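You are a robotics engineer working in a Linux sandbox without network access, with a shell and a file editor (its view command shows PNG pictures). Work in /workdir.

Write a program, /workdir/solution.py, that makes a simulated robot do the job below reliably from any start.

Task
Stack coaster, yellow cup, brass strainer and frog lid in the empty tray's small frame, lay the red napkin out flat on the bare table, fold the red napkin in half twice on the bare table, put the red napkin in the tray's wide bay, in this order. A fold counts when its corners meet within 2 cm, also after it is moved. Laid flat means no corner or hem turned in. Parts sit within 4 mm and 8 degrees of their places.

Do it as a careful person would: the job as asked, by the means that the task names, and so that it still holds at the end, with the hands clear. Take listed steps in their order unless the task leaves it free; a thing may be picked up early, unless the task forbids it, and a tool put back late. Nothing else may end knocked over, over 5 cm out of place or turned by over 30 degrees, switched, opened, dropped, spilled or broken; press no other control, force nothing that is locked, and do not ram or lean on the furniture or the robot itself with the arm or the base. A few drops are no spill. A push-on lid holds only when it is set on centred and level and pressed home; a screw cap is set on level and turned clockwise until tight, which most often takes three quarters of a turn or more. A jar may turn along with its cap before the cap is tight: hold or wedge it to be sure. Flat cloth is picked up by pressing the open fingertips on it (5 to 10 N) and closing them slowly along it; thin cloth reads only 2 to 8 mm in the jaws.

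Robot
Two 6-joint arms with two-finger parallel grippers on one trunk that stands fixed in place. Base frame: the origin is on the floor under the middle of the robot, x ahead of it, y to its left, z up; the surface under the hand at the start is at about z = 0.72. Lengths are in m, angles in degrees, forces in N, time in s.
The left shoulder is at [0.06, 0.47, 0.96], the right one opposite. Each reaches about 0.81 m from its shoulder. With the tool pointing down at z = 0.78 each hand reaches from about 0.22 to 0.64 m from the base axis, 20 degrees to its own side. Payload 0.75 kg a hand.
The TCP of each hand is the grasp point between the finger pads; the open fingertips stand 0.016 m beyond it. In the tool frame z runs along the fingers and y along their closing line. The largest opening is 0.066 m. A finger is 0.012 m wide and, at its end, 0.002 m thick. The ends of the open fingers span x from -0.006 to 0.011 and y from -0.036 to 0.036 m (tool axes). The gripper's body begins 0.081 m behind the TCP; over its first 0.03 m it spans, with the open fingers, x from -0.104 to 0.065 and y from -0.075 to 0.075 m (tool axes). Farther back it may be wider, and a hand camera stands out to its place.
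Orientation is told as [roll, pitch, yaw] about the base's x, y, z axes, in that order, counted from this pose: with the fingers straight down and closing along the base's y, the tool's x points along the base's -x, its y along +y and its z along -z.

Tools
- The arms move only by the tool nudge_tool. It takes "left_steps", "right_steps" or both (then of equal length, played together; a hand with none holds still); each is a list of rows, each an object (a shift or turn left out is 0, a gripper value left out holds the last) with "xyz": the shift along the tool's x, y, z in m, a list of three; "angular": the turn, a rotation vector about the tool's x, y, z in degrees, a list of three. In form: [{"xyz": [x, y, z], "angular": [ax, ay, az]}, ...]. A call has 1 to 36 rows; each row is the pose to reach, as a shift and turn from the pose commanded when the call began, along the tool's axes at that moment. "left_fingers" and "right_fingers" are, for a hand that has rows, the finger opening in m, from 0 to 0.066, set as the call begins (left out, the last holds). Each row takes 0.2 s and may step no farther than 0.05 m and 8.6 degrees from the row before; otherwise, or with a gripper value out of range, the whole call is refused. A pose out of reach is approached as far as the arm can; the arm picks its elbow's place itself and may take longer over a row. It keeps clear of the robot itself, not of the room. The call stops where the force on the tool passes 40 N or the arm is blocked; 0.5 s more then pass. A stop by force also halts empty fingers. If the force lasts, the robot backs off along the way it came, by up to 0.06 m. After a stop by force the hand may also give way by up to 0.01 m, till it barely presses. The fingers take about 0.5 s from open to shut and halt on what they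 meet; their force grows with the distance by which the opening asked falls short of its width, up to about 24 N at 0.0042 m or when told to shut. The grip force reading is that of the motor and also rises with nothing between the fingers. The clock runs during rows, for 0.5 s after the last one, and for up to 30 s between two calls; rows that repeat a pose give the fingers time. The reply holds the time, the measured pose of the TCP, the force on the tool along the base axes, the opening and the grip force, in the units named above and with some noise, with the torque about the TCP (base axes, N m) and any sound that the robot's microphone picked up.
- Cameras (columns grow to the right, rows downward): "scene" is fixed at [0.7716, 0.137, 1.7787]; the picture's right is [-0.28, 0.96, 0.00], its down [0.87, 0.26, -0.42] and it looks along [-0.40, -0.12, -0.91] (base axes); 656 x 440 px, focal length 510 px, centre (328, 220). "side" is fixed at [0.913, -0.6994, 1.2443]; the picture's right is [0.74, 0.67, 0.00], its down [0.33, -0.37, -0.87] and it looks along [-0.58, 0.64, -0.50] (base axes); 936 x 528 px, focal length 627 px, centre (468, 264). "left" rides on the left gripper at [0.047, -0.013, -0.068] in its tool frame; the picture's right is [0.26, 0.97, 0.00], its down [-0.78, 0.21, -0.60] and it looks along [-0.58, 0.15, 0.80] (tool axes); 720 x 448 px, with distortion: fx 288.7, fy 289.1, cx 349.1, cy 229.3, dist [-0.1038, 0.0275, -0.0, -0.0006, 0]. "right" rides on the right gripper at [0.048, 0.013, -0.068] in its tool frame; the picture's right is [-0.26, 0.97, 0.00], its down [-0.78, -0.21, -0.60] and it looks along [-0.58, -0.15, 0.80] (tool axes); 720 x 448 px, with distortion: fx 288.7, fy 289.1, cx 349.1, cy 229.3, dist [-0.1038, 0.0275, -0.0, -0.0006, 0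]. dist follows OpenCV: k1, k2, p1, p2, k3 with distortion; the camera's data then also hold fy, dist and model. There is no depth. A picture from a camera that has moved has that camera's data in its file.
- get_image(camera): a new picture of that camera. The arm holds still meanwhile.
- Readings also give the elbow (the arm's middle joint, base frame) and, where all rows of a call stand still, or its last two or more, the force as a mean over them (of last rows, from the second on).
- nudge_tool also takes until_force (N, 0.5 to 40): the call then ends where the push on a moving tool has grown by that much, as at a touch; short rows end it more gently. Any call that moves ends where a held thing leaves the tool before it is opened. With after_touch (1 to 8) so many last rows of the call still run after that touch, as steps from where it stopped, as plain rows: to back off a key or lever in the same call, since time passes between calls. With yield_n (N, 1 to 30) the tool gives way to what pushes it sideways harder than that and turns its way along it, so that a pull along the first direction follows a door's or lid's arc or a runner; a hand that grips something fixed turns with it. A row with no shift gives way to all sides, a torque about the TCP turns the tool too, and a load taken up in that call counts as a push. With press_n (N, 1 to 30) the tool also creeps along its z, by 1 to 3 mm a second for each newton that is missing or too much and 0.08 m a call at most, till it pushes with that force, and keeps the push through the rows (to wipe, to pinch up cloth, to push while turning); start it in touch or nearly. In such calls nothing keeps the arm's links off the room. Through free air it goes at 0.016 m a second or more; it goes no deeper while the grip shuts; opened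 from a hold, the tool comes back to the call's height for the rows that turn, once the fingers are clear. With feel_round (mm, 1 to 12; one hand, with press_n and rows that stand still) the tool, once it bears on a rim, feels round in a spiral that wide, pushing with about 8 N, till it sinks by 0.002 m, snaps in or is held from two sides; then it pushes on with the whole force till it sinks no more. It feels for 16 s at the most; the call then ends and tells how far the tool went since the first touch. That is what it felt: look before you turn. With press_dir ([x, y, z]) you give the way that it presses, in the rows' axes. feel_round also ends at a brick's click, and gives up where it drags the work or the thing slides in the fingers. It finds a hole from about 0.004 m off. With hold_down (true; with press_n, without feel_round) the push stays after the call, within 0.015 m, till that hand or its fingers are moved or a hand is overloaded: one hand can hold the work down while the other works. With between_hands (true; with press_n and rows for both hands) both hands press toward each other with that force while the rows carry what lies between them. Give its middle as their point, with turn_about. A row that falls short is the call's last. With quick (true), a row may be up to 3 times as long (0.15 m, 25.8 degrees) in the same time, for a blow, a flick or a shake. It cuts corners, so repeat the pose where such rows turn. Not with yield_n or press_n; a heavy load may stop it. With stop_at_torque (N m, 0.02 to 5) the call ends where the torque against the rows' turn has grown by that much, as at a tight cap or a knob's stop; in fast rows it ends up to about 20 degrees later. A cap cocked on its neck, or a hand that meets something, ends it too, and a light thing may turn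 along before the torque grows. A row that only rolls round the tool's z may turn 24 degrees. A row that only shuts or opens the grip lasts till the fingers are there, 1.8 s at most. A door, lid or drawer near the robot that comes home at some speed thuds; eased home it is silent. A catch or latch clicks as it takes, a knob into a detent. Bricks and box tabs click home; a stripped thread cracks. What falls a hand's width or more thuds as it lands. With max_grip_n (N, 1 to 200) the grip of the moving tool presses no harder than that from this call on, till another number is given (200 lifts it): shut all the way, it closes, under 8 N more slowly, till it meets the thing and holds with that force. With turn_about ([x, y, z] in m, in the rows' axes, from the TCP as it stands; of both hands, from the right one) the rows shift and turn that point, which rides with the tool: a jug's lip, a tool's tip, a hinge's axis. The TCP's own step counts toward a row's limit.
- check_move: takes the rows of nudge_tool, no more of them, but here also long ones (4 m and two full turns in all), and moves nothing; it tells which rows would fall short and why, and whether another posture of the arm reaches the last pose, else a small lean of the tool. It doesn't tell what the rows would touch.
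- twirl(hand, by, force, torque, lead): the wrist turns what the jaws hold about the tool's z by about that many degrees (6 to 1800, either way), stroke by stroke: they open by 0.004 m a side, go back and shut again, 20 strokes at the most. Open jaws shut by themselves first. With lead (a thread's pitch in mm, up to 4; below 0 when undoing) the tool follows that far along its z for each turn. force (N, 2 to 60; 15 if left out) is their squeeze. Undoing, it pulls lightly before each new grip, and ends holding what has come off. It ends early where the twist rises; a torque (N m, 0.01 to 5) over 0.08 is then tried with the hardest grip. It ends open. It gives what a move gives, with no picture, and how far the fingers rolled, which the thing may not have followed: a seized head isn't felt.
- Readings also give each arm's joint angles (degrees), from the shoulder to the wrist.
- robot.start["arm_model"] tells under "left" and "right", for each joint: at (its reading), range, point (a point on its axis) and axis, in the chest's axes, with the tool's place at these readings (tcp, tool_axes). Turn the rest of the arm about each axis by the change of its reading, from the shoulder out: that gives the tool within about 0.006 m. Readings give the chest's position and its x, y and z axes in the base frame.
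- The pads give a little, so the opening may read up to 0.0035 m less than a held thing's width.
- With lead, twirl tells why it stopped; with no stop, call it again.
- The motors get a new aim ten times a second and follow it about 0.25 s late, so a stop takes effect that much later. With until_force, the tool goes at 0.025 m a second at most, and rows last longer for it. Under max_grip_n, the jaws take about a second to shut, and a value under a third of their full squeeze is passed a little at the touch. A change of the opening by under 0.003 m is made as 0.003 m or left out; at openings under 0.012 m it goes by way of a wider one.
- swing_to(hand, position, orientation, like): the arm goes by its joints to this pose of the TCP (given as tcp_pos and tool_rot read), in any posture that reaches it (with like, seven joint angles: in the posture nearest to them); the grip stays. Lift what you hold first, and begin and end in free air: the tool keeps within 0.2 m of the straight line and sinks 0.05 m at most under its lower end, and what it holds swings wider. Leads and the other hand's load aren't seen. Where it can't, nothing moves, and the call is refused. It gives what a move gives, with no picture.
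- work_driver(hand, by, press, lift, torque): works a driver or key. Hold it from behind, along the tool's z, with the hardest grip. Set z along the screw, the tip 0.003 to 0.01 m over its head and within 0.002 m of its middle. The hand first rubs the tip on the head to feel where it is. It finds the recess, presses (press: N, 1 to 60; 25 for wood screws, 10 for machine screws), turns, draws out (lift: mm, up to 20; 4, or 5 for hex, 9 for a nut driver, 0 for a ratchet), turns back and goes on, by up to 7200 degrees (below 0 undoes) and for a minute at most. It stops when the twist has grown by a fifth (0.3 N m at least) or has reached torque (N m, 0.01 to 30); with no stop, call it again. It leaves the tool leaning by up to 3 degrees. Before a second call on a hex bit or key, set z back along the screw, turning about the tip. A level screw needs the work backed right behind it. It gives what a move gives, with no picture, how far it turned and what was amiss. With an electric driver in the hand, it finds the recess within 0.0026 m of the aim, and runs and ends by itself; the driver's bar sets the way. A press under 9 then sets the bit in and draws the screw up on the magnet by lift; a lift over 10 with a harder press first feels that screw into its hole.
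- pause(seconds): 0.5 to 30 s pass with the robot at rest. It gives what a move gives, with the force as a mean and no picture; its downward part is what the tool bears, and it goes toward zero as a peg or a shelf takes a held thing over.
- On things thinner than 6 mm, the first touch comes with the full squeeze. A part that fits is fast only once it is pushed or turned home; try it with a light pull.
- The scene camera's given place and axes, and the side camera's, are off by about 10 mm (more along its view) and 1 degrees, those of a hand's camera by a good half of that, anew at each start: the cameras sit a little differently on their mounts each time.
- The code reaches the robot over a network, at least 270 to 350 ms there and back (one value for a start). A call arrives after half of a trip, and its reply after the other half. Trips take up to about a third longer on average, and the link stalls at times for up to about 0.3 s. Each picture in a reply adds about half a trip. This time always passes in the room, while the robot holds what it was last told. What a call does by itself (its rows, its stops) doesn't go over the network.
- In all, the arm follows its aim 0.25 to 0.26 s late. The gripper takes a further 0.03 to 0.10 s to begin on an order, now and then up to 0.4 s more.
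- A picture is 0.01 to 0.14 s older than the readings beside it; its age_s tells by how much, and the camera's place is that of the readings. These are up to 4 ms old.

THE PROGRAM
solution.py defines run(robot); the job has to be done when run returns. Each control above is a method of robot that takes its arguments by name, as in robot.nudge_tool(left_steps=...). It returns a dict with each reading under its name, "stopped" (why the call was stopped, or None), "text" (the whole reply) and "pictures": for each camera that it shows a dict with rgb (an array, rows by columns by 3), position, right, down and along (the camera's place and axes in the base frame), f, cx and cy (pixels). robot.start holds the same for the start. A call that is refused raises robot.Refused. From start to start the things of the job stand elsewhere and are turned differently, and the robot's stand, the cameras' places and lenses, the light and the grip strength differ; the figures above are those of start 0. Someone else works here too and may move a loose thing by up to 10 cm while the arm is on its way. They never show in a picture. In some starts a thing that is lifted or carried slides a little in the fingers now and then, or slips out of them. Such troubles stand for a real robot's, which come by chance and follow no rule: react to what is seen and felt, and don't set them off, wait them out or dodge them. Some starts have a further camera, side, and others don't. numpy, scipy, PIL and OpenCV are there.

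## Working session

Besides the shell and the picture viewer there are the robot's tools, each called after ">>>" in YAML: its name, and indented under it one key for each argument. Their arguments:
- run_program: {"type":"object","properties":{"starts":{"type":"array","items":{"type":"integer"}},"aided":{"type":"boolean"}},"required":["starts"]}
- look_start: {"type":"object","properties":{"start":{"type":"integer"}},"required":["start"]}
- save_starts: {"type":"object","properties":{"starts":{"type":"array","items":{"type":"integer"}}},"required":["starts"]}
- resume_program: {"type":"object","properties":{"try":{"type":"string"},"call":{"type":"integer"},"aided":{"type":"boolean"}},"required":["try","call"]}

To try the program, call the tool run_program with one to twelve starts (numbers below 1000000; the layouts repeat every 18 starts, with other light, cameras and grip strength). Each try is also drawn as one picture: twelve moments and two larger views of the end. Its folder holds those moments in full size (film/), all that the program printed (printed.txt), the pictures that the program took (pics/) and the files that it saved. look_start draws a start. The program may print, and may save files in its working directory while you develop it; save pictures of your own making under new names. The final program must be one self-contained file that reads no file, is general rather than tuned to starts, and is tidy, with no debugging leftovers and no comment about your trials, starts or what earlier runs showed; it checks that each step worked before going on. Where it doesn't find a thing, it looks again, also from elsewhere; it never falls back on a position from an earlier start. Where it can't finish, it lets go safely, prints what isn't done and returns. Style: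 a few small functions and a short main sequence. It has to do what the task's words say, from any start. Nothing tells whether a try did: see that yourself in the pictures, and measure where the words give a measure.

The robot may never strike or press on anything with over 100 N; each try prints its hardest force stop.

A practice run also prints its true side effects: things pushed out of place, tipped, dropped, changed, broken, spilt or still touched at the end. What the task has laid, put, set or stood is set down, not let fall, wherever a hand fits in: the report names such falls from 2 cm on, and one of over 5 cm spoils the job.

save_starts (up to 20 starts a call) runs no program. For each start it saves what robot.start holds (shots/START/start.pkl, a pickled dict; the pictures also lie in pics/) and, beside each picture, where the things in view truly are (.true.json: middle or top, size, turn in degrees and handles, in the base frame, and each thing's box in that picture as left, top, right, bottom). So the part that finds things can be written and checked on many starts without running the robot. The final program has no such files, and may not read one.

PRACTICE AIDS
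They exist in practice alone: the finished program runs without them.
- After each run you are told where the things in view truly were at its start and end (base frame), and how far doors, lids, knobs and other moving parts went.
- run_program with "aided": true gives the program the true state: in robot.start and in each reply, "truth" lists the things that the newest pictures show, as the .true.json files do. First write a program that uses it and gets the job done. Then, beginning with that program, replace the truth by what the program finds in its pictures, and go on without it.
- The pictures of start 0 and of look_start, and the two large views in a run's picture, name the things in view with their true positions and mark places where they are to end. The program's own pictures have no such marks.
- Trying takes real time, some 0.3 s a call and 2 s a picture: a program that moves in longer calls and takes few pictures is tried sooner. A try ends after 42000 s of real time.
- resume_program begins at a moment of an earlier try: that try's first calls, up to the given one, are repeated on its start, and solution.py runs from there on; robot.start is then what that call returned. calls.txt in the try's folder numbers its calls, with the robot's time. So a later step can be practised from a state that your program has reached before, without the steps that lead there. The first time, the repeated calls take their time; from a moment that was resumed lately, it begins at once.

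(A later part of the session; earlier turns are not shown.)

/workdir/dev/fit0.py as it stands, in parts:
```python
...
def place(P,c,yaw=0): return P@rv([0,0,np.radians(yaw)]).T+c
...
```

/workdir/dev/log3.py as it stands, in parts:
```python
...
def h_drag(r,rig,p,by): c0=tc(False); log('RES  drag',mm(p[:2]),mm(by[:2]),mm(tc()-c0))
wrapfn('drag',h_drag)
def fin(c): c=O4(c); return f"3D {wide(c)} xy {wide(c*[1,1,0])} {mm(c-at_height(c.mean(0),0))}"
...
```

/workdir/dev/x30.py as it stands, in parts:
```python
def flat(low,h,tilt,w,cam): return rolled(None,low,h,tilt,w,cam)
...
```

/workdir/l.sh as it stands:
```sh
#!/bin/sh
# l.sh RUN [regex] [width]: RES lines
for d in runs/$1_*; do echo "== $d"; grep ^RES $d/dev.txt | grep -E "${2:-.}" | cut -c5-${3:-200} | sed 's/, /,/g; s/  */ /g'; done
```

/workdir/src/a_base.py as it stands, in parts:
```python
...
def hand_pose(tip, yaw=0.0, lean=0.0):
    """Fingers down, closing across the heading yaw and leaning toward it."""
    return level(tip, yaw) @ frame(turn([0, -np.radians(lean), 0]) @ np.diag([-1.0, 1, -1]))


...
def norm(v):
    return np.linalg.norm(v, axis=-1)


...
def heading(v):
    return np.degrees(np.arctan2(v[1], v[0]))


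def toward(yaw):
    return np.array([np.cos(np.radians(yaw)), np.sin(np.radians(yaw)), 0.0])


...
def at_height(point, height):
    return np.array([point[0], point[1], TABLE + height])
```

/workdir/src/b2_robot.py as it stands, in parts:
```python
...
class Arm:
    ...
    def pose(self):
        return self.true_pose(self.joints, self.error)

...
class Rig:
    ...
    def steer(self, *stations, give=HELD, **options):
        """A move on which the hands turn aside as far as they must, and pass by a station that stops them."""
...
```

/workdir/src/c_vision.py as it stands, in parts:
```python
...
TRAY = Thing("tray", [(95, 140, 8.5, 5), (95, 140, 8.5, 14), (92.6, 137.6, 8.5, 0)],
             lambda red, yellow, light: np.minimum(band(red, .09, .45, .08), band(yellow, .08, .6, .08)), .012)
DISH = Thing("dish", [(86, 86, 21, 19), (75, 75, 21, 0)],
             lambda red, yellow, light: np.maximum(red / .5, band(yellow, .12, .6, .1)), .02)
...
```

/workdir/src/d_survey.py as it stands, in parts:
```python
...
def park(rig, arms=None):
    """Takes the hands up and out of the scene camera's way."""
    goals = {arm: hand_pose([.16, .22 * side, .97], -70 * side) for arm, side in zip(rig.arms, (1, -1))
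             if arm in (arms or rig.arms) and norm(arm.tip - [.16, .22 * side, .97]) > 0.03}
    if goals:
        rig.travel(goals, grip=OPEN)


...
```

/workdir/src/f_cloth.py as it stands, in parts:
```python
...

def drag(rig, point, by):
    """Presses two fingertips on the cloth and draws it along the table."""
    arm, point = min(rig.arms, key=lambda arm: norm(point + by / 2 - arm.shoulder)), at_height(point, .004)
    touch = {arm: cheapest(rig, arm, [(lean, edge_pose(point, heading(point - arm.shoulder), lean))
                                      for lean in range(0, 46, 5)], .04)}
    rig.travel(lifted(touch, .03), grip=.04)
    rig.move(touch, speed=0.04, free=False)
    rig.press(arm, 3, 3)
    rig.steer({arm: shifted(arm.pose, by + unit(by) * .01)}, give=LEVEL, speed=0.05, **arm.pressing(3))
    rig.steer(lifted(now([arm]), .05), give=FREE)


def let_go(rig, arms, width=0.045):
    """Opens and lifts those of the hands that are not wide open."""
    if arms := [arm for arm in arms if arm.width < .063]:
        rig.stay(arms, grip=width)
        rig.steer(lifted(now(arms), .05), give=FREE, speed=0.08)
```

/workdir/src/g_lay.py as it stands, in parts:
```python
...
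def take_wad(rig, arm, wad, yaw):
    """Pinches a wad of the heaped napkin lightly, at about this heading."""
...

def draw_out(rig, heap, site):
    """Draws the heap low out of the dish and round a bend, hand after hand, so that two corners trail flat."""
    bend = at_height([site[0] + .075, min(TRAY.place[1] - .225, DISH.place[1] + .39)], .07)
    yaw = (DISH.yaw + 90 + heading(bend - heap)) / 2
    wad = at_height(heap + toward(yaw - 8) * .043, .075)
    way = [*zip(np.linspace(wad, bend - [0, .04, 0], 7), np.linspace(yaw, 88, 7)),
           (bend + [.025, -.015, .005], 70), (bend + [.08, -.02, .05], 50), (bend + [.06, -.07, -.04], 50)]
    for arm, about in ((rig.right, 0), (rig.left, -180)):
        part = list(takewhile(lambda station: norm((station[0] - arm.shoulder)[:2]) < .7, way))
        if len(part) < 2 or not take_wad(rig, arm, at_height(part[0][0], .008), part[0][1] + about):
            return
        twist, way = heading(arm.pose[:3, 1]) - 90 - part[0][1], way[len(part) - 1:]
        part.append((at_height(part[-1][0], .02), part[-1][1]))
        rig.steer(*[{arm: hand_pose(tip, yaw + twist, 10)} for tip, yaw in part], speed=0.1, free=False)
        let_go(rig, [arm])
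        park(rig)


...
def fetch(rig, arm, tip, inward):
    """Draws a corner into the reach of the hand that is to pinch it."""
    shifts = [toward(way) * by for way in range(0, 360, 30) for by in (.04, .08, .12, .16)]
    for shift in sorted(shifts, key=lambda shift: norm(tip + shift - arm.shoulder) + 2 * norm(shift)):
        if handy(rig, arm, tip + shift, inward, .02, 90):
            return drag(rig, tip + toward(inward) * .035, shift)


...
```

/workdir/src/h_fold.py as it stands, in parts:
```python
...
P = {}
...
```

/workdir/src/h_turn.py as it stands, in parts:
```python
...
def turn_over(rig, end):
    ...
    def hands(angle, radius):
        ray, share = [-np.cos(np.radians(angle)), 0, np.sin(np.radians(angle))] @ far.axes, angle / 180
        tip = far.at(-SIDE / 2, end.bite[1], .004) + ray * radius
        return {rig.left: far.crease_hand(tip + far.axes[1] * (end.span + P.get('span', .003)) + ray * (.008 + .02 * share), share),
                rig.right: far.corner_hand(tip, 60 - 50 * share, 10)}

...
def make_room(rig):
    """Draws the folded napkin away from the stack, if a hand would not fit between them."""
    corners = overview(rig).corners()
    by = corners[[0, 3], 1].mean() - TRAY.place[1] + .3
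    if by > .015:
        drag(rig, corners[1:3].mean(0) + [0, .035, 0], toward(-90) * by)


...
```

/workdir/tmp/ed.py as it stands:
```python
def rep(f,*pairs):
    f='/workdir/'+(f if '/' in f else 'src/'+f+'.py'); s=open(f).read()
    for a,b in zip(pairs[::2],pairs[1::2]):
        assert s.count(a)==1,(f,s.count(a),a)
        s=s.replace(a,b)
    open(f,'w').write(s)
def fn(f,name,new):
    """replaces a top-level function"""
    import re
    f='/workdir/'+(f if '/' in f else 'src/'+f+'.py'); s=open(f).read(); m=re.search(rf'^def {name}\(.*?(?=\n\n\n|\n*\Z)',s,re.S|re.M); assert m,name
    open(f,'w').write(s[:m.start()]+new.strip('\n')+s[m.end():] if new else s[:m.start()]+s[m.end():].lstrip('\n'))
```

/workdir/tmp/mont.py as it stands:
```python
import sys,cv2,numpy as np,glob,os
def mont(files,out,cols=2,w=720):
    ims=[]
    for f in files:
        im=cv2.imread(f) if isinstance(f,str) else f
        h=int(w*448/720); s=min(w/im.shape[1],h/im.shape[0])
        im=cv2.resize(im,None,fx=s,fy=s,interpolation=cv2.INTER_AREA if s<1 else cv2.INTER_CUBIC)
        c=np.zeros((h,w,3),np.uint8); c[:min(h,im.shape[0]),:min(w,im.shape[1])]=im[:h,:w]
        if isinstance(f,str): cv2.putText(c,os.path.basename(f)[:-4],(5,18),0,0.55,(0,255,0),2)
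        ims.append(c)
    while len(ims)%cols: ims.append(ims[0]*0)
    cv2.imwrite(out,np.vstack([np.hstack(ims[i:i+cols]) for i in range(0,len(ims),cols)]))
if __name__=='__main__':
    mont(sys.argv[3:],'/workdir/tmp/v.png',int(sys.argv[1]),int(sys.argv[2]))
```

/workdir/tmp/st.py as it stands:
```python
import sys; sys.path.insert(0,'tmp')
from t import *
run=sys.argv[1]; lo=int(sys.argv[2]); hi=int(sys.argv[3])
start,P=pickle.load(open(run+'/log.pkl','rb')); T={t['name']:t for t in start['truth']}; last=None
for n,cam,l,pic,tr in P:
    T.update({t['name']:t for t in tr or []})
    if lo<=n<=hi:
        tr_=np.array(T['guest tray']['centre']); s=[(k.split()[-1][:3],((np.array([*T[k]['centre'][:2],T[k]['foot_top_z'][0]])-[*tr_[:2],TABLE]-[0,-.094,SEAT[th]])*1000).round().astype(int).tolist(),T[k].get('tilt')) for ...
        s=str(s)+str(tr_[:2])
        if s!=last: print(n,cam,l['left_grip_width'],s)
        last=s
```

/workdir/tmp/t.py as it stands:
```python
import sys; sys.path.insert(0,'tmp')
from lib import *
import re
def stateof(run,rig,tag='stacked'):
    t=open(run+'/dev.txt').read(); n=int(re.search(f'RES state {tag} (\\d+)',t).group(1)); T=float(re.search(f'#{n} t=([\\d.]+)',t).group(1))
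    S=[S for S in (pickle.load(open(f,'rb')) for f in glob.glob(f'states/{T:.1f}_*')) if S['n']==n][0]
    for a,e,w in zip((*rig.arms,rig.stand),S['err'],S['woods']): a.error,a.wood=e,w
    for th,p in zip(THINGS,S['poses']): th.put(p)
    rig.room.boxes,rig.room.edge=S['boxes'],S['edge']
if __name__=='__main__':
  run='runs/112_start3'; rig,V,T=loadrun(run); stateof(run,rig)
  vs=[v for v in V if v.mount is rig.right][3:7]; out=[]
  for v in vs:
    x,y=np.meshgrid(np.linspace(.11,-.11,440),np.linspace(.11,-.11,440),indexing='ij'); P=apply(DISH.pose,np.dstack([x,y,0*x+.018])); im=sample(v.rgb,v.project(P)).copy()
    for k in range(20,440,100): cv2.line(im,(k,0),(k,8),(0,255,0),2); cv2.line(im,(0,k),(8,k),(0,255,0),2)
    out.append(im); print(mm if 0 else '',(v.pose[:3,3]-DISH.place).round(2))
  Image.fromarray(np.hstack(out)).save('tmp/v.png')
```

```bash
cd /workdir && d=runs/208_start119; ls -l --time-style=full-iso $d/pics/*.png | awk '{print substr($7,1,8), $9}' | sed 's#runs/[^/]*/pics/##' | awk 'NR%8==1' | tr '\n' ' '; echo; cat dev/st.py | head -80
```

```text
00:00:00 000_left.png 00:00:00 011_left.png 00:00:00 028_left.png 00:00:00 062_left.png 00:00:00 096_left.png 00:00:00 135_left.png 00:00:00 180_side.png 00:00:00 214_scene.png 00:00:00 258_side.png 00:00:00 291_side.png 00:00:00 312_right.png 00:00:00 337_right.png 00:00:00 374_side.png 00:00:00 397_side.png 00:00:00 410_right.png 00:00:00 424_scene.png 00:00:00 444_left.png 00:00:00 461_side.png 00:00:00 483_side.png 00:00:00 512_left.png 00:00:00 524_left.png 
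# ---- states and cloth logging
def skey(r): return f"/workdir/states/{r['t']:.1f}_{r['left_joint angles'][0]:.0f}_{r['right_joint angles'][1]:.0f}.pkl"
def save(rig,tag,**extra):
    R=SPY[0]; rig.send({a:[{"xyz":[0,0,0]}] for a in rig.arms},None,{}); M=(*rig.arms,rig.stand)
    pickle.dump(dict(err=[a.error for a in M],poses=[th.pose for th in THINGS],boxes=rig.room.boxes,edge=rig.room.edge,woods=[a.wood for a in M],model=R.start['arm_model'],n=R.n,tag=tag,extra=extra,floor=[a.floor for a in rig.arms],play=[a.play for a in rig.arms],sent=[a.sent for a in rig.arms]),open(skey(R.last),'wb'))
    log('RES state',tag,R.n)
def begin(robot,force=None):
    R=Spy(robot); SPY.append(R)
    if R.start['t']<1: return R,Rig(R),None,{}
    import glob
    key=lambda f:np.array([float(x) for x in f.split('/')[-1][:-4].split('_')])
    fs=sorted(glob.glob('/workdir/states/*.pkl'),key=lambda f:np.abs(key(f)-key(skey(R.start))).sum())
    if force: fs=glob.glob(f'/workdir/states/{force}*.pkl')
    log('state file',fs[0],skey(R.start))
    S=pickle.load(open(fs[0],'rb')); R.start=dict(R.start); R.start['arm_model']=S['model']; rig=Rig(R); R.n=S['n']
    for a,e,w in zip((*rig.arms,rig.stand),S['err'],S['woods']): a.error,a.wood=e,w
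    for th,p in zip(THINGS,S['poses']): th.put(p)
    for a,p,s in zip(rig.arms,S.get('play',[]),S.get('sent',[])):
        if not force: a.play,a.sent=p,s
    for a,f in zip(rig.arms,S.get('floor',[])): a.floor=f
    rig.room.boxes,rig.room.edge=S['boxes'],S['edge']
    return R,rig,S['tag'],S['extra']
HAS={}
def tc(pic=True):
    """true corners in the model's frame"""
    R=SPY[0]
    if pic:
        if HAS.get('side',True):
            try: R.get_image(camera='side')
            except Exception: HAS['side']=False; R.n-=0
        if not HAS.get('side',True): R.get_image(camera='scene')
    if 'red napkin' not in R.T: return np.zeros((4,3))
    g=(TRAY.place-tfoot(TRAY))*[1,1,0]
    return np.array(R.T['red napkin']['own_corners'])+np.nan_to_num(g)
def tn(): t=SPY[0].T.get('red napkin',{}); return t.get('lies_open'),t.get('top_z')
def sloc(st,v): v=np.asarray(v); return mm([v@st.along,v@st.across,v[2]])
def nearest(c,p): return int(np.argmin(norm((c-p)[:,:2])))
def wide(c): return int(max(norm(a-b) for a in c for b in c)*1000)
TOPS=[]
def top(view,mid,h=.003,r=.16):
    x,y=np.meshgrid(np.arange(r,-r,-r/150),np.arange(r,-r,-r/150),indexing='ij'); pts=np.dstack([x+mid[0],y+mid[1],0*x+TABLE+h])
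    im=sample(view.rgb,view.project(pts)).copy(); TOPS.append(im); cv2.imwrite(f'top{len(TOPS):02d}.png',im[...,::-1])
```

```bash
cd /workdir && for r in 203 204 208; do ./l.sh $r 'hem|spread|trails|laid|Trouble' 95 | sed 's/RES//; s/\[\[.*//' | awk '/spread/{print "  sp",$0; next}{print}' | sed -E 's/ +/ /g; s/sp spread \[[^]]*\] \[[^]]*\]/sp/' | cut -c1-58 | tr '\n' '|' | sed 's/==/\n==/g'; echo; done | cut -c1-900
```

```text
== runs/203_start79| sp spread (array([261.,262.,256.,273.]),array([381.,364.]| trails False| sp spread (array([261.,263.,257.,276.]),array([381.,367.]| trails False| sp spread (array([262.,264.,257.,276.]),array([380.,368.]| trails False|laid [1,2,3,0] [274,255,267,276] [372,386] [9,19,6,4] (0.9|state laid 207|fold_again Trouble no clear way for the arms|Trouble no clear way for the arms|
== runs/203_start80| sp spread (array([264.,268.,277.,263.]),array([381.,378.]| trails True|laid [0,1,2,3] [271,266,269,277] [389,376] [9,1,7,2] (0.94|state laid 205|fold_again Trouble no clear way for the arms|Trouble no clear way for the arms|
== runs/203_start81| sp spread (array([243.,247.,272.,224.]),array([364.,333.]| trails False| sp spread (array([243.,246.,278.,247.]),array([366.,350.]| trails True|lay_out Trouble the napkin does not lie flat|Trouble the napkin does not lie flat|
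== runs/203_start82| sp spread (array([251.,260.,268.,270.]),array([382.,359.]| trails False| sp spread (array([252.,262.,268.,272.]),array([385.,360.]| trails False| sp spread (array([251.,261.,268.,273.]),array([384.,360.]| trails False|laid [1,2,3,0] [264,265,273,273] [371,389] [3,8,4,5] (0.93|state laid 222|Trouble F2|
== runs/203_start83|lay_out Trouble the napkin does not lie flat|Trouble the napkin does not lie flat|
== runs/203_start84|lay_out Trouble the napkin does not lie flat|Trouble the napkin does not lie flat|
== runs/203_start85|Trouble the cup does not sit in its place|
== runs/203_start86| sp spread (array([271.,267.,263.,275.]),array([388.,373.]| trails True|laid [1,2,3,0] [274,264,269,275] [378,388] [3,2,2,4] (0.95|state laid 176|Trouble the napkin has come unfolded|
== runs/203_start87|Trouble cannot reach the cup|
== runs/203_start88| sp spread (array([255.,262.,273.,251.]),array([368.,368.]| trails True|laid [0,1,2,3] [265,256,266,272] [378,369] [19,1,7,3] (0.9|state laid 279|Trouble the napkin has come unfolded|
== runs/203_start89| sp spread (array([268.,258.,221.,238.]),array([367.,326.]| trails False| sp spread (array([269.,257.,244.,273.]),array([371.,366.]| trails False| sp spread (array([269.,259.,245.,273.]),array([372.,368.]| trails False|laid [1,2,3,0] [274,276,259,266] [371,388] [3,1,27,5] (0.9|state laid 220|fold_once Trouble no clear way for the arms|Trouble no clear way for the arms|
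== runs/203_start93|Trouble cannot find the strainer|

== runs/204_start101| hem None | hem None | hem None | hem None | hem [(1,51),(2,6)] | sp spread (array([218.,163.,235.,253.]),array([324.,281.]| trails False| sp spread (array([227.,164.,242.,257.]),array([336.,284.]| hem False | hem None | hem None | hem None | hem None | hem None | hem None | hem [(1,60),(2,7)] | hem [(1,65),(2,4)] |lay_out Trouble the napkin does not lie flat|Trouble the napkin does not lie flat|
== runs/204_start102| hem None | hem None | hem None | hem None | hem None | hem None | hem None | hem None | hem None | hem None | hem None | hem None | hem None | hem None |lay_out Trouble the napkin does not lie flat|Trouble the napkin does not lie flat|
== runs/204_start103| hem None | hem None | hem None | hem None | hem None | hem [(0,3),(1,2)] | sp spread (array([261.,266.,273.,259.]),array([378.,371.]| trails True|laid [0,1,2,3] [264,263,272,273] [385,372] [15,2,2,1] (0.9|state laid 262|Trouble the napkin has come unfolded|
== runs/204_start105| hem None | hem None | hem [(0,5),(1,4)] | sp spread (array([251.,255.,274.,261.]),array([384.,351.]| trails True|laid [0,1,2,3] [268,265,266,275] [391,368] [11,1,5,5] (0.9|state laid 205|Trouble F1|
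== runs/204_start106| hem None | hem None | hem [(0,3),(1,3)] | sp spread (array([265.,273.,275.,263.]),array([384.,377.]|laid [0,1,2,3] [268,269,275,275] [387,382] [9,4,4,3] (0.96|state laid 200|Trouble the napkin has come unfolded|
== runs/204_start107| hem None | hem None | hem [(1,2),(2,9)] | sp spread (array([260.,266.,215.,244.]),array([379.,312.]| trails False| sp spread (array([261.,267.,245.,257.]),array([385.,342.]| hem False | hem None | hem None | hem None | hem [(1,6),(2,2)] | sp spread (array([270.,260.,243.,248.]),array([387.,333.]| trails False| sp spread (array([270.,262.,244.,249.]),array([388.,335.]| hem False | hem None | hem None | hem None | hem None | hem [(1,4),(2,28)] | sp spread (array([260.,257.,222.,252.]),array([373.,326.]| trails False| sp spread (array([261.,258.,228.,251.]),array([380.,323.]|lay_out Trouble the napkin does not lie flat|Trouble the napkin does not lie flat|
== runs/204_start111| hem None | hem None | hem [(0,4),(1,5)] | sp spread (array([265.,268.,271.,257.]),array([382.,369.]| trails True|laid [0,1,2,3] [262,262,269,271] [383,369] [16,3,7,3] (0.9|state laid 211|fold_again Trouble there is no room on the table for the n|Trouble there is no room on the table for the napkin|
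== runs/204_start90| hem None | hem None | hem [(0,6),(1,6)] | sp spread (array([259.,268.,274.,259.]),array([376.,373.]| trails True|laid [0,1,2,3] [265,264,275,274] [384,378] [16,6,5,6] (0.9|state laid 223|
== runs/204_start91| hem None | hem None | hem [(0,5),(1,7)] | sp spread (array([261.,271.,276.,264.]),array([384.,374.]|laid [0,1,2,3] [265,267,276,276] [388,378] [15,5,3,3] (0.9|state laid 299|Trouble the napkin has come unfolded|
== runs/204_start92| hem None | hem None | hem [(0,6),(1,6)] | sp spread (array([253.,262.,273.,252.]),array([368.,367.]| trails True|laid [0,1,2,3] [259,255,275,273] [378,371] [23,2,8,3] (0.9|state laid 230|fold_again Trouble there is no room on the table for the n|Trouble there is no room on the table for the napkin|
== runs/204_start97| hem None | hem None | hem None | hem None | hem None | hem None | hem None | hem None | hem None | hem None | hem None | hem None | hem None | hem None |lay_out Trouble the napkin does not lie flat|Trouble the napkin does not lie flat|
== runs/204_start99| hem None | hem None | hem [(0,6),(1,47)] | sp spread (array([260., 20.,228.,265.]),array([256.,211.]| trails False| sp spread (array([248., 25.,225.,264.]),array([259.,241.]| hem False | hem None | hem None | hem None | hem None | hem None | hem None | hem None | hem None | hem None | hem None |lay_out Trouble the napkin does not lie flat|Trouble the napkin does not lie flat|

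== runs/208_start108| hem [(1,63),(2,3)] | hem [(1,58),(2,3)] | sp [5,1,16,3] (0.6,0.756) 0.121 [0.002,0.0017]| trails False| sp [4,1,13,3] (0.6,0.757) 0.121 [0.002,0.0017]| hem [(1,61),(2,12)] | sp [2,1,15,3] (0.56,0.758) 0.121 [0.0017,0.0012| trails False| sp [2,1,15,3] (0.55,0.761) 0.121 [0.0017,0.0012| hem [(1,56),(2,5)] | sp [4,10,16,3] (0.55,0.757) 0.121 [0.0017,0.001| trails False| sp [4,10,15,3] (0.56,0.757) 0.121 [0.0017,0.001| hem [(1,66),(2,5)] | sp [1,10,19,3] (0.52,0.759) 0.121 [0.0026,0.001| trails False| sp [1,9,18,3] (0.54,0.76) 0.121 [0.0026,0.0012]| hem [(1,67),(2,8)] | sp [1,9,7,3] (0.57,0.757) 0.121 [0.0029,0.0014]| trails False| sp [1,9,5,3] (0.56,0.756) 0.121 [0.0029,0.0014]| hem [(1,72),(2,12)] | sp [1,9,9,3] (0.54,0.76) 0.121 [0.0032,0.0017]| trails False| sp [1,9,7,3] (0.53,0.76) 0.121 [0.0032,0.0017]| hem [(1,74),(2,12)] | sp [3,7,7,3] (0.5,0.762) 0.121 [0.0026,
== runs/208_start109|
== runs/208_start110|
== runs/208_start115| hem [(3,6),(1,123)] |sweep Trouble no clear way for the arms| hem [(3,6),(1,123)] |sweep Trouble no clear way for the arms| hem [(3,6),(1,123)] |sweep Trouble no clear way for the arms| hem [(3,6),(1,123)] |sweep Trouble no clear way for the arms| hem [(3,6),(1,123)] |sweep Trouble no clear way for the arms| hem [(3,6),(1,123)] |sweep Trouble no clear way for the arms| hem [(3,6),(1,123)] |sweep Trouble no clear way for the arms| hem [(3,6),(1,123)] |sweep Trouble no clear way for the arms|lay_out Trouble the napkin does not lie flat|Trouble the napkin does not lie flat|
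== runs/208_start117|
== runs/208_start118|
== runs/208_start119| hem [(0,7),(1,22)] | hem [(0,6),(1,31)] | sp [23,1,1,1] (0.58,0.768) 0.121 [0.0011,0.0015| trails False| sp [21,1,1,1] (0.58,0.765) 0.121 [0.0008,0.0015| hem [(3,6),(0,13)] | hem [(3,5),(0,9)] | sp [16,24,1,18] (0.67,0.768) 0.121 [0.0011,0.00| trails False| sp [13,25,1,10] (0.71,0.766) 0.121 [0.0011,0.00| hem [(2,5),(3,3)] | hem [(3,2),(0,4)] | sp [17,4,1,20] (0.92,0.747) 0.121 [0.0015,0.001| trails True|laid [3,0,1,2] [273,262,277,275] [376,392] [1,5,4,1] (0.96|state laid 264|Trouble cannot pick up the folded napkin|
== runs/208_start120| hem [(1,11),(2,7)] | hem [(1,7),(2,11)] | hem [(1,4),(2,8)] | sp [5,10,12,1] (0.83,0.745) 0.121 [0.0014,0.001| trails False| sp [6,7,10,1] (0.86,0.742) 0.121 [0.0014,0.0018|laid [1,2,3,0] [267,264,251,270] [365,379] [1,1,1,6] (0.91|state laid 241|Trouble no clear way for the arms|
== runs/208_start122| hem [(1,3),(2,4)] | sp [6,10,26,16] (0.85,0.747) 0.121 [0.0021,0.00| trails False| sp [5,8,23,15] (0.86,0.745) 0.121 [0.0021,0.001| hem [(0,6),(1,6)] | hem [(0,4),(1,6)] | sp [20,7,5,14] (0.9,0.749) 0.121 [0.0021,0.0018| trails True| hem [(3,12),(0,9)] | hem [(3,13),(0,10)] | sp [16,1,5,24] (0.84,0.748) 0.121 [0.0018,0.002| trails False| sp [14,1,4,22] (0.86,0.745) 0.121 [0.0018,0.002| hem [(0,13),(1,6)] | sp [18,23,3,12] (0.85,0.753) 0.121 [0.0018,0.00| trails False| sp [15,21,3,13] (0.86,0.751) 0.121 [0.0018,0.00| hem [(3,12),(0,10)] | hem [(3,10),(0,10)] | sp [16,1,4,25] (0.84,0.747) 0.121 [0.0018,0.001| trails False| sp [12,1,3,23] (0.86,0.744) 0.121 [0.0018,0.001|lay_out Trouble the napkin does not lie flat|Trouble the napkin does not lie flat|
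== runs/208_start124|
== runs/208_start125| hem [(1,2),(2,6)] | sp [23,14,15,3] (0.6,0.762) 0.121 [0.0004,0.002| hem [(1,3),(3,6)] | sp [14,20,3,18] (0.4,0.758) 0.121 [0.0015,0.001| trails False| sp [11,20,1,16] (0.4,0.755) 0.121 [0.0015,0.001| hem [(1,16),(3,5)] | sp [6,31,1,7] (0.42,0.754) 0.121 [0.0018,0.0015| trails False| sp [9,29,1,5] (0.42,0.754) 0.121 [0.0018,0.0015| hem [(1,4),(3,4)] | sp [12,6,1,1] (0.42,0.755) 0.121 [0.0015,0.0015| trails False| sp [10,7,1,1] (0.42,0.753) 0.121 [0.0015,0.0015| hem [(1,15),(3,7)] | sp [8,9,3,6] (0.41,0.753) 0.121 [0.002,0.0015]| trails False| sp [5,8,1,4] (0.39,0.751) 0.121 [0.002,0.0015]| hem [(1,18),(3,4)] | sp [3,16,1,3] (0.39,0.75) 0.121 [0.0022,0.0015]| trails False| sp [3,17,1,5] (0.39,0.75) 0.121 [0.0022,0.0015]| hem [(1,10),(3,5)] | sp [1,20,2,7] (0.39,0.756) 0.121 [0.0022,0.0015| trails False| sp [1,16,2,4] (0.39,0.75) 0.121 [0.0022,0.0015]| hem [(1,15),(3,
== runs/208_start129| hem [(1,64),(2,5)] | sp [1,1,38,1] (0.59,0.758) 0.121 [0.0018,0.0021| trails False| sp [1,2,36,1] (0.6,0.756) 0.121 [0.0018,0.0021]| hem [(1,30),(2,18)] | sp [1,2,29,1] (0.57,0.754) 0.121 [0.0032,0.0018| hem [(1,55),(2,13)] | sp [1,1,18,1] (0.56,0.755) 0.121 [0.0021,0.0018| trails False| sp [1,0,18,1] (0.56,0.754) 0.121 [0.0021,0.0018| hem [(1,57),(2,9)] | sp [1,1,0,1] (0.49,0.759) 0.121 [0.0021,0.0021]| trails False| sp [1,1,0,1] (0.49,0.761) 0.121 [0.0021,0.0021]| hem [(1,52),(2,5)] | hem [(2,10),(3,2)] | hem [(2,34),(3,2)] | hem [(0,3),(2,101)] |lay_out Trouble the napkin does not lie flat|Trouble the napkin does not lie flat|
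```

```bash
cd /workdir && for r in 192 196 200 201 203 204 208; do ./l.sh $r 'RES laid|RES F1|RES F2|STOW' 125 | sed 's/RES//' | sed -E 's/ +/ /g; s/laid (\[[^]]*\]) \[[^]]*\] (\[[^]]*\]) (\[[^]]*\]) \(([0-9.]*).*/L\1\2\3\4/' | tr '\n' '|' | sed 's/== runs./\n/g' | grep F1; done | cut -c1-330
```

```text
203_start79|L[1,2,3,0][372,386][9,19,6,4]0.92|F1 True T-B left [-5,14,8] right [10,13,4]|
203_start80|L[0,1,2,3][389,376][9,1,7,2]0.94|F1 True T-B left [-1,-7,5] right [3,-7,3]|
203_start82|L[1,2,3,0][371,389][3,8,4,5]0.93|F1 True T-B left [3,12,5] right [5,13,9]|F2 False 3D 282 xy 282 [[-3,129,1],[1,141,6],[4,-128,10],[-2,-141,1]]|
203_start86|L[1,2,3,0][378,388][3,2,2,4]0.95|F1 True T-B left [2,10,6] right [2,7,2]|F2 True 3D 76 xy 72 [[11,23,1],[15,33,7],[0,-30,5],[-27,-26,32]]|STOW 3D 239 xy 239 [[89,-75,7],[90,-72,12],[-64,95,1],[-114,52,4]] box [-151,-70] [65,103] (0.35,0.777)|
203_start88|L[0,1,2,3][378,369][19,1,7,3]0.93|F1 True T-B left [9,-11,9] right [0,-4,4]|F2 False 3D 174 xy 174 [[5,55,1],[23,38,1],[38,12,35],[-66,-104,6]]|STOW 3D 236 xy 236 [[-20,-112,30],[-74,62,-3],[104,-75,22],[-11,124,11]] box [-154,-103] [32,126] (0.29,0.7|
204_start103|L[0,1,2,3][385,372][15,2,2,1]0.93|F1 True T-B left [1,-23,5] right [-20,-20,-6]|F2 True 3D 41 xy 40 [[4,7,1],[2,-17,4],[-14,20,12],[7,-11,5]]|STOW 3D 33 xy 33 [[14,-12,7],[-12,-6,8],[12,18,13],[-14,2,12]] box [-75,-73] [70,74] (0.25,0.763)|
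204_start105|L[0,1,2,3][391,368][11,1,5,5]0.94|F1 False T-B left [219,-26,-3] right [259,-33,3]|
204_start106|L[0,1,2,3][387,382][9,4,4,3]0.96|F1 True T-B left [-2,-7,7] right [6,-1,1]|F2 True 3D 53 xy 53 [[-17,13,3],[-17,8,11],[14,3,7],[21,-24,3]]|STOW 3D 225 xy 225 [[-30,-36,12],[-78,66,16],[99,-74,10],[7,45,7]] box [-136,-70] [41,121] (0.27,0.771)|
204_start111|L[0,1,2,3][383,369][16,3,7,3]0.92|F1 True T-B left [-1,-17,9] right [-10,-15,2]|
204_start90|L[0,1,2,3][384,378][16,6,5,6]0.96|F1 True T-B left [-6,-12,11] right [3,-1,5]|F2 True 3D 36 xy 22 [[-3,14,1],[-10,0,2],[8,-6,30],[3,-8,22]]|STOW 3D 52 xy 52 [[29,0,7],[10,8,10],[-23,-6,14],[-17,-3,11]] box [-42,-66] [79,74] (0.23,0.747)|
204_start91|L[0,1,2,3][388,378][15,5,3,3]0.96|F1 True T-B left [1,-9,4] right [6,-4,2]|F2 True 3D 25 xy 25 [[-3,-1,1],[1,-10,1],[-3,14,1],[5,-3,4]]|STOW 3D 240 xy 240 [[99,-46,7],[83,-34,9],[-110,73,6],[-74,5,1]] box [-144,-71] [63,70] (0.31,0.772)|
204_start92|L[0,1,2,3][378,371][23,2,8,3]0.92|F1 False T-B left [36,-31,2] right [-9,-31,3]|
208_start119|L[3,0,1,2][376,392][1,5,4,1]0.96|F1 True T-B left [5,4,0] right [2,10,5]|F2 True 3D 37 xy 37 [[0,14,1],[5,18,1],[-8,-17,3],[2,-14,7]]|STOW 3D 58 xy 58 [[14,-23,1],[17,-21,1],[-21,23,2],[-11,22,4]] box [-112,-497] [76,-328] (0.3,0.763)|
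208_start120|L[1,2,3,0][365,379][1,1,1,6]0.91|F1 True T-B left [28,0,1] right [0,-2,0]|F2 True 3D 96 xy 96 [[12,16,5],[30,4,8],[-62,-25,4],[19,5,6]]|STOW 3D 251 xy 251 [[46,-106,-718],[-7,-102,-719],[26,87,-702],[-64,120,-715]] box [-212,-515] [-50,-277] (0|
```

```bash
cd /workdir && cat tmp/dry3.py; sed -n 1,60p tmp/dry.py
```

```text
import sys,os; sys.path.insert(0,'tmp')
import lib
from dry import *
class FO:
    def __init__(s,*a): pass
    def squared(s,p,w): return at_height(p,0)
def show(P):
    z=P[:3,2]; return f'hd{heading(P[:3,1])-90:.0f} t{np.degrees(np.arccos(min(1,-z[2]))):.0f}>{heading(z):.0f}'
CUR={}; OUT=[]
def dbg(n,*a):
    if n in('pinched','slide','far','carry'): OUT.append((a[0] if n=='carry' else n)[:3]+' '+CUR['r'].stat()+(str([show(x.pose) for x in CUR['r'].arms]) if os.environ.get('S') else ' '+show(a[1].pose) if n=='pinched' or n=='slide' and not OUT[-1].startswith('sli') else ''))
class FV:
    clear=np.ones((9,9)); project=lambda s,p:[1,1]
Dry.look=lambda s,a=None:FV()
lib.Outline=FO; lib.DBG=dbg
def rect(x0,x1,y0,y1): return np.array([[x0,y1,TABLE],[x0,y0,TABLE],[x1,y0,TABLE],[x1,y1,TABLE]])
lib.P.update(eval(os.environ.get('P','{}')))
for n in map(int,sys.argv[1:] or range(18)):
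    r=CUR['r']=Dry(n); OUT.clear()
    for p in PARTS: p.put(seat(p)); mark(r.room,p)
    try:
        park(r); r.reset(); e=min(draw_ends(r),key=lambda t:t[0])[1]; c=rect(e[0],e[0]+.138,e[1]-.138,e[1]+.138); OUT.append(str(e[:2]))
        class O: corners=lambda:c
        lib.overview=lambda *a:O
        end=take_end(r,1,.025,.008,0); turn_over(r,end); OUT.append('off '+r.stat()); y=r.right.tip[1]-.008; park(r); OUT.append('\n    y%.3f'%y); r.reset()
        y=min(y,TRAY.place[1]-.285)
        class O:
            corners=lambda:rect(e[0],e[0]+.138,y-.138,y); fills=lambda *a:True
        lib.overview=lambda *a:O; stow(r); OUT.append('off '+r.stat())
    except Trouble as e: OUT.append(str(e)+r.stat())
    print(n,' | '.join(o if os.environ.get('S') else __import__('re').sub(r' \d+/-?\d+/\d+','',o) for o in OUT))
import sys,os; sys.path.insert(0,'tmp')
from lib import *
class Dry(Rig):
    def __init__(s,n):
        Rig.__init__(s,Fake(startof(n))); T=truth(n); s.reset()
        for k,th in NAMES.items():
            th.put(level([*T[k]['centre'][:2],TABLE],wrap(T[k]['yaw']+90,90 if th is DISH else 180)))
        mark(s.room,TRAY,DISH); s.room.edge=TRAY.place[0]-.128; s.room.put('crate',at_height(TRAY.place+[.344,.231,0],.155),[.203,.203,.158])
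    def reset(s): s.j4=s.j6=s.miss=s.worst=0; s.j5=99
    def stat(s):
        r=f"{s.j4:.0f}/{s.j5:.0f}/{s.j6:.0f}"+(f" MISS{s.miss*1000:.0f}" if s.miss>.002 else '')+(f" S{s.worst*1000:.0f}" if s.worst>.003 else ''); s.reset(); return r
    def ease(s,*a,**k):
        e,w=Rig.ease(s,*a,**k)
        if not any(a[1]): return e,w
        s.worst=max(s.worst,w)
        if w>.003 and not k.get('alone') and os.environ.get('V'):
            for i,g in enumerate(e):
                G={**now(s.arms),**g}; P={x:p[None] for x,p in G.items()}; W={x:x.width for x in G}; t=s.room.strain(P,W,G)[0]
                if t.max()>.003:
                    nb=len(Room.RADII); names=['span','near','bend','roll','wedge']+['table']*(nb-6)+[f'{b}{j}' for b in s.room.boxes for j in range(nb)]
                    names=[x.side[0]+':'+n for x in G for n in names]+[f'arms{j}' for j in range(nb)]
                    print('   ',i,len(e),[(names[j],round(t[j]*1000)) for j in np.argsort(-t)[:3]],[(p[:3,3].round(3).tolist(),round(heading(p[:3,1])-90),round(np.degrees(np.arccos(-p[2,2]))),round(heading(p[:3,2]))) for p in G.values()])
        return e,w
    def move(s,*st,speed=.14,grip=None,**k):
        for g in fill([now(st[0]),*st],.02,4):
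            for a,p in g.items():
                a.joints,m=a.solve(p,a.joints); d=np.degrees(a.joints); s.miss=max(s.miss,m); s.j4=max(s.j4,abs(d[3])); s.j5=min(s.j5,d[4]); s.j6=max(s.j6,abs(d[5]))
                if grip is not None: a.width=max(grip,.003)
        return True
    def stay(s,arms,rows=1,grip=None,**k):
        for a in arms:
            if grip is not None: a.width=.053 if k.get('max_grip_n')==22 else max(grip,.003)
    def look(s,arm=None): return None
def still_there(*a): return True
def in_hand(*a): pass
if __name__=='__main__':
  import lib; lib.still_there=still_there; lib.in_hand=in_hand
  for n in map(int,sys.argv[1:] or range(18)):
    r=Dry(n); o=[]
    try:
        park(r); tour(r); o.append('tour '+r.stat()); mark(r.room,*PARTS)
        for p in PARTS:
            del r.room.boxes[p.name]; c,*plan=plan_grip(r,p,p.pose,seat(p))
            if c>=NO_WAY: o.append(p.name[:3]+' NOWAY'); p.put(seat(p))
            else: shift(r,p,seat(p),*plan); o.append(f"{p.name[:3]} {plan[0].side[0]}{plan[1]},{plan[2]:.0f},{plan[3]:.0f} "+r.stat())
            mark(r.room,p)
        park(r); r.reset()
        class O: middle=DISH.place
        lib.overview=lambda *a:O; draw_out(r,lay_site(r.room)); o.append('draw '+r.stat()+str(r.right.tip[:2].round(2)))
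    except Trouble as e: o.append(str(e)+r.stat())
    print(n,' | '.join(o))
```

```bash
cd /workdir && cp -r src bak/src_208 && cd tmp && cat > e1.py <<'EOF'
from ed import *
rep('f_cloth','def drag(rig, point, by):','def tow(rig, point, by):')
rep('g_lay','return drag(rig, tip','return tow(rig, tip')
rep('h_turn','        drag(rig, corners','        tow(rig, corners')
fn('g_lay','draw_out','''def draw_out(rig, heap, site):
    """Draws the heap low out of the dish and round a bend, hand after hand, so that two corners trail flat."""
    yaw = DISH.yaw + 90
    wad = at_height(heap + toward(yaw - 10) * .043, .075)
    bend = at_height([site[0] + .075, min(TRAY.place[1] - .225, DISH.place[1] + .39)], .065)
    way = [*zip(np.linspace(wad, bend - [0, .04, 0], 7), np.linspace(yaw, 88, 7)),
           (bend + [.025, -.01, 0], 70), (bend + [.095, 0, -.015], 50)]
    for arm, about in ((rig.right, 0), (rig.left, -180)):
        part = list(takewhile(lambda station: norm((station[0] - arm.shoulder)[:2]) < .7, way))
        if len(part) < 2 or not take_wad(rig, arm, at_height(part[0][0], .008), part[0][1] + about):
            return
        twist, way = heading(arm.pose[:3, 1]) - 90 - part[0][1], way[len(part) - 1:]
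        part.append((at_height(part[-1][0], .015), part[-1][1]))
        rig.steer(*[{arm: hand_pose(tip, yaw + twist, 10)} for tip, yaw in part], speed=0.1, free=False)
        let_go(rig, [arm])
        park(rig)
''')
rep('h_turn',"60 - 50 * share, 10)}","60 - P.get('roll', 50) * share, P.get('ln', 10))}")
EOF
python e1.py; cd ..; sed -i "s/^def h_drag.*/def h_drag(r,rig,p,by): log('RES  tow',mm(p[:2]),mm(by[:2]),mm(tc()[:,:2]))/; s/wrapfn('drag',h_drag)/wrapfn('tow',h_drag)/" dev/log3.py; cat tmp/lib.py | head -20; for ro in 50 75 90; do echo roll $ro; P="dict(roll=$ro)" python tmp/dry3.py 0 2 5 6 9 12 16 | grep -v '^ ' | sed 's/pin.*sli//' | cut -c1-200; done
```

```text
import sys; sys.path.insert(0,"/workdir/tmp")
import pickle,sys,json,glob,time
for f in sorted(glob.glob('/workdir/src/*.py')): exec(compile(open(f).read(),f,'exec'))
np.set_printoptions(precision=3,suppress=True,linewidth=200)
def truth(n):
    T={}
    for f in glob.glob(f'/workdir/shots/{n}/pics/*.true.json'):
        for t in json.load(open(f))['things']: T[t['name']]=t
    if 'guest tray' not in T: b=T["tray's wide bay"]['top']; T['guest tray']=dict(centre=[b[0],b[1]-.044,.728],yaw=-90.,foot_top_z=[.72,.736])
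    return T
def startof(n): return pickle.load(open(f'/workdir/shots/{n}/start.pkl','rb'))
def furnish_true(room,T):
    t=np.array(T['guest tray']['centre']); d=T['bamboo dish']
    room.put('tray',t,[.095,.14,.008]); room.put('stack',[t[0],t[1]-.0915,.775],[.026,.026,.055])
    room.put('dish',d['centre'],[.086,.086,.011],d['yaw']); room.put('crate',[t[0]+.115+.2,t[1]+.04+.2,.875],[.2,.2,.155])
NAMES={'guest tray':TRAY,'bamboo dish':DISH,'wooden coaster':COASTER,'yellow guest cup':CUP,'brass strainer':STRAINER,'frog lid':LID}
def tpose(t):
    return level([*t['centre'][:2],t['foot_top_z'][0] if 'foot_top_z' in t else TABLE],t['yaw']+90)
def draw(view,things,im=None,s=1):
    im=cv2.resize(view.rgb[...,::-1].copy(),None,fx=s,fy=s,interpolation=cv2.INTER_CUBIC) if im is None else im
roll 50
0 [0.33  0.027] |  | far | far | far | far | off | 
2 [0.373 0.042] |  | far | far | far | far | off | 
5 [0.33  0.055] |  | far | far | far | far | off | 
6 [0.33  0.024] |  | far | far | far | far | off | 
9 [ 0.305 -0.073] |  | far | far | far | far | off | 
12 [0.373 0.12 ] |  | far | far | far | far | off | 
16 [ 0.305 -0.026] |  | far | far | far | far | off | 
roll 75
0 [0.33  0.027] |  | far | far | far | far | off | 
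2 [0.373 0.042] |  | far | far | far | far | off | 
5 [0.33  0.055] |  | far | far | far | far | off | 
6 [0.33  0.024] |  | far | far | far | far | off | 
9 [ 0.305 -0.073] |  | far | far | far | far | off | 
12 [0.373 0.12 ] |  | far | far | far | far | off | 
16 [ 0.305 -0.026] |  | far | far | far | far | off | 
roll 90
0 [0.33  0.027] |  | far | far | far | far | off | 
2 [0.373 0.042] |  | far | far | far | far | off | 
5 [0.33  0.055] |  | far | far | far | far | off | 
6 [0.33  0.024] |  | far | far | far | far | off | 
9 [ 0.305 -0.073] |  | far | far | far | far | off | 
12 [0.373 0.12 ] |  | far | far | far | far | off | 
16 [ 0.305 -0.026] |  | far | far | far | far | off | 
```

```bash
cd /workdir && for ro in 50 90 105; do echo roll $ro; S=1 P="dict(roll=$ro)" python tmp/dry3.py 0 2 9 12 | grep -v '^ ' | awk -F'|' '{print $1, $(NF-3), $(NF-2), $(NF-1)}' | cut -c1-260; done
```

```text
roll 50
0 [0.33  0.027]   far 44/22/147['hd42 t32>-35', 'hd0 t17>54']   far 47/21/154['hd47 t32>-35', 'hd0 t16>51']   off 56/18/162 
2 [0.373 0.042]   far 40/19/138['hd42 t32>-35', 'hd0 t17>54']   far 43/18/145['hd47 t32>-35', 'hd0 t17>48']   off 53/18/153 
9 [ 0.305 -0.073]   far 46/24/151['hd42 t32>-35', 'hd0 t17>54']   far 48/23/158['hd47 t32>-35', 'hd0 t16>51']   off 54/18/162 
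12 [0.373 0.12 ]   far 45/18/141['hd42 t32>-33', 'hd1 t21>49']   far 48/18/150['hd47 t32>-32', 'hd1 t21>44']   off 62/18/162 
roll 90
0 [0.33  0.027]   far 64/25/162['hd34 t38>-23', 'hd3 t22>-24']   far 63/32/162['hd36 t38>-17', 'hd3 t23>-24']   off 67/34/162 
2 [0.373 0.042]   far 74/27/162['hd30 t41>-18', 'hd7 t25>5']   far 70/19/162['hd50 t35>-32', 'hd8 t22>13']   off 64/19/162 
9 [ 0.305 -0.073]   far 57/27/161['hd39 t36>-28', 'hd1 t21>-41']   far 57/29/162['hd40 t35>-23', 'hd1 t22>-40']   off 62/33/162 
12 [0.373 0.12 ]   far 67/19/162['hd44 t35>-29', 'hd8 t25>19']   far 60/19/162['hd49 t34>-29', 'hd11 t25>19']   off 66/19/162 
roll 105
0 [0.33  0.027]   far 64/28/155['hd33 t39>-9', 'hd-6 t26>-25']   far 63/35/162['hd34 t39>-16', 'hd8 t24>-24']   off 67/32/162 
2 [0.373 0.042]   far 77/29/162['hd27 t44>-13', 'hd10 t27>2']   far 71/33/162['hd30 t43>-9', 'hd12 t27>2']   off 72/36/162 
9 [ 0.305 -0.073]   far 58/32/162['hd38 t37>-19', 'hd2 t24>-40']   far 58/31/162['hd38 t36>-24', 'hd7 t23>-40']   off 63/31/162 
12 [0.373 0.12 ]   far 78/19/163['hd47 t35>-30', 'hd12 t25>19']   far 61/19/162['hd47 t34>-29', 'hd16 t25>19']   off 67/19/162 
```

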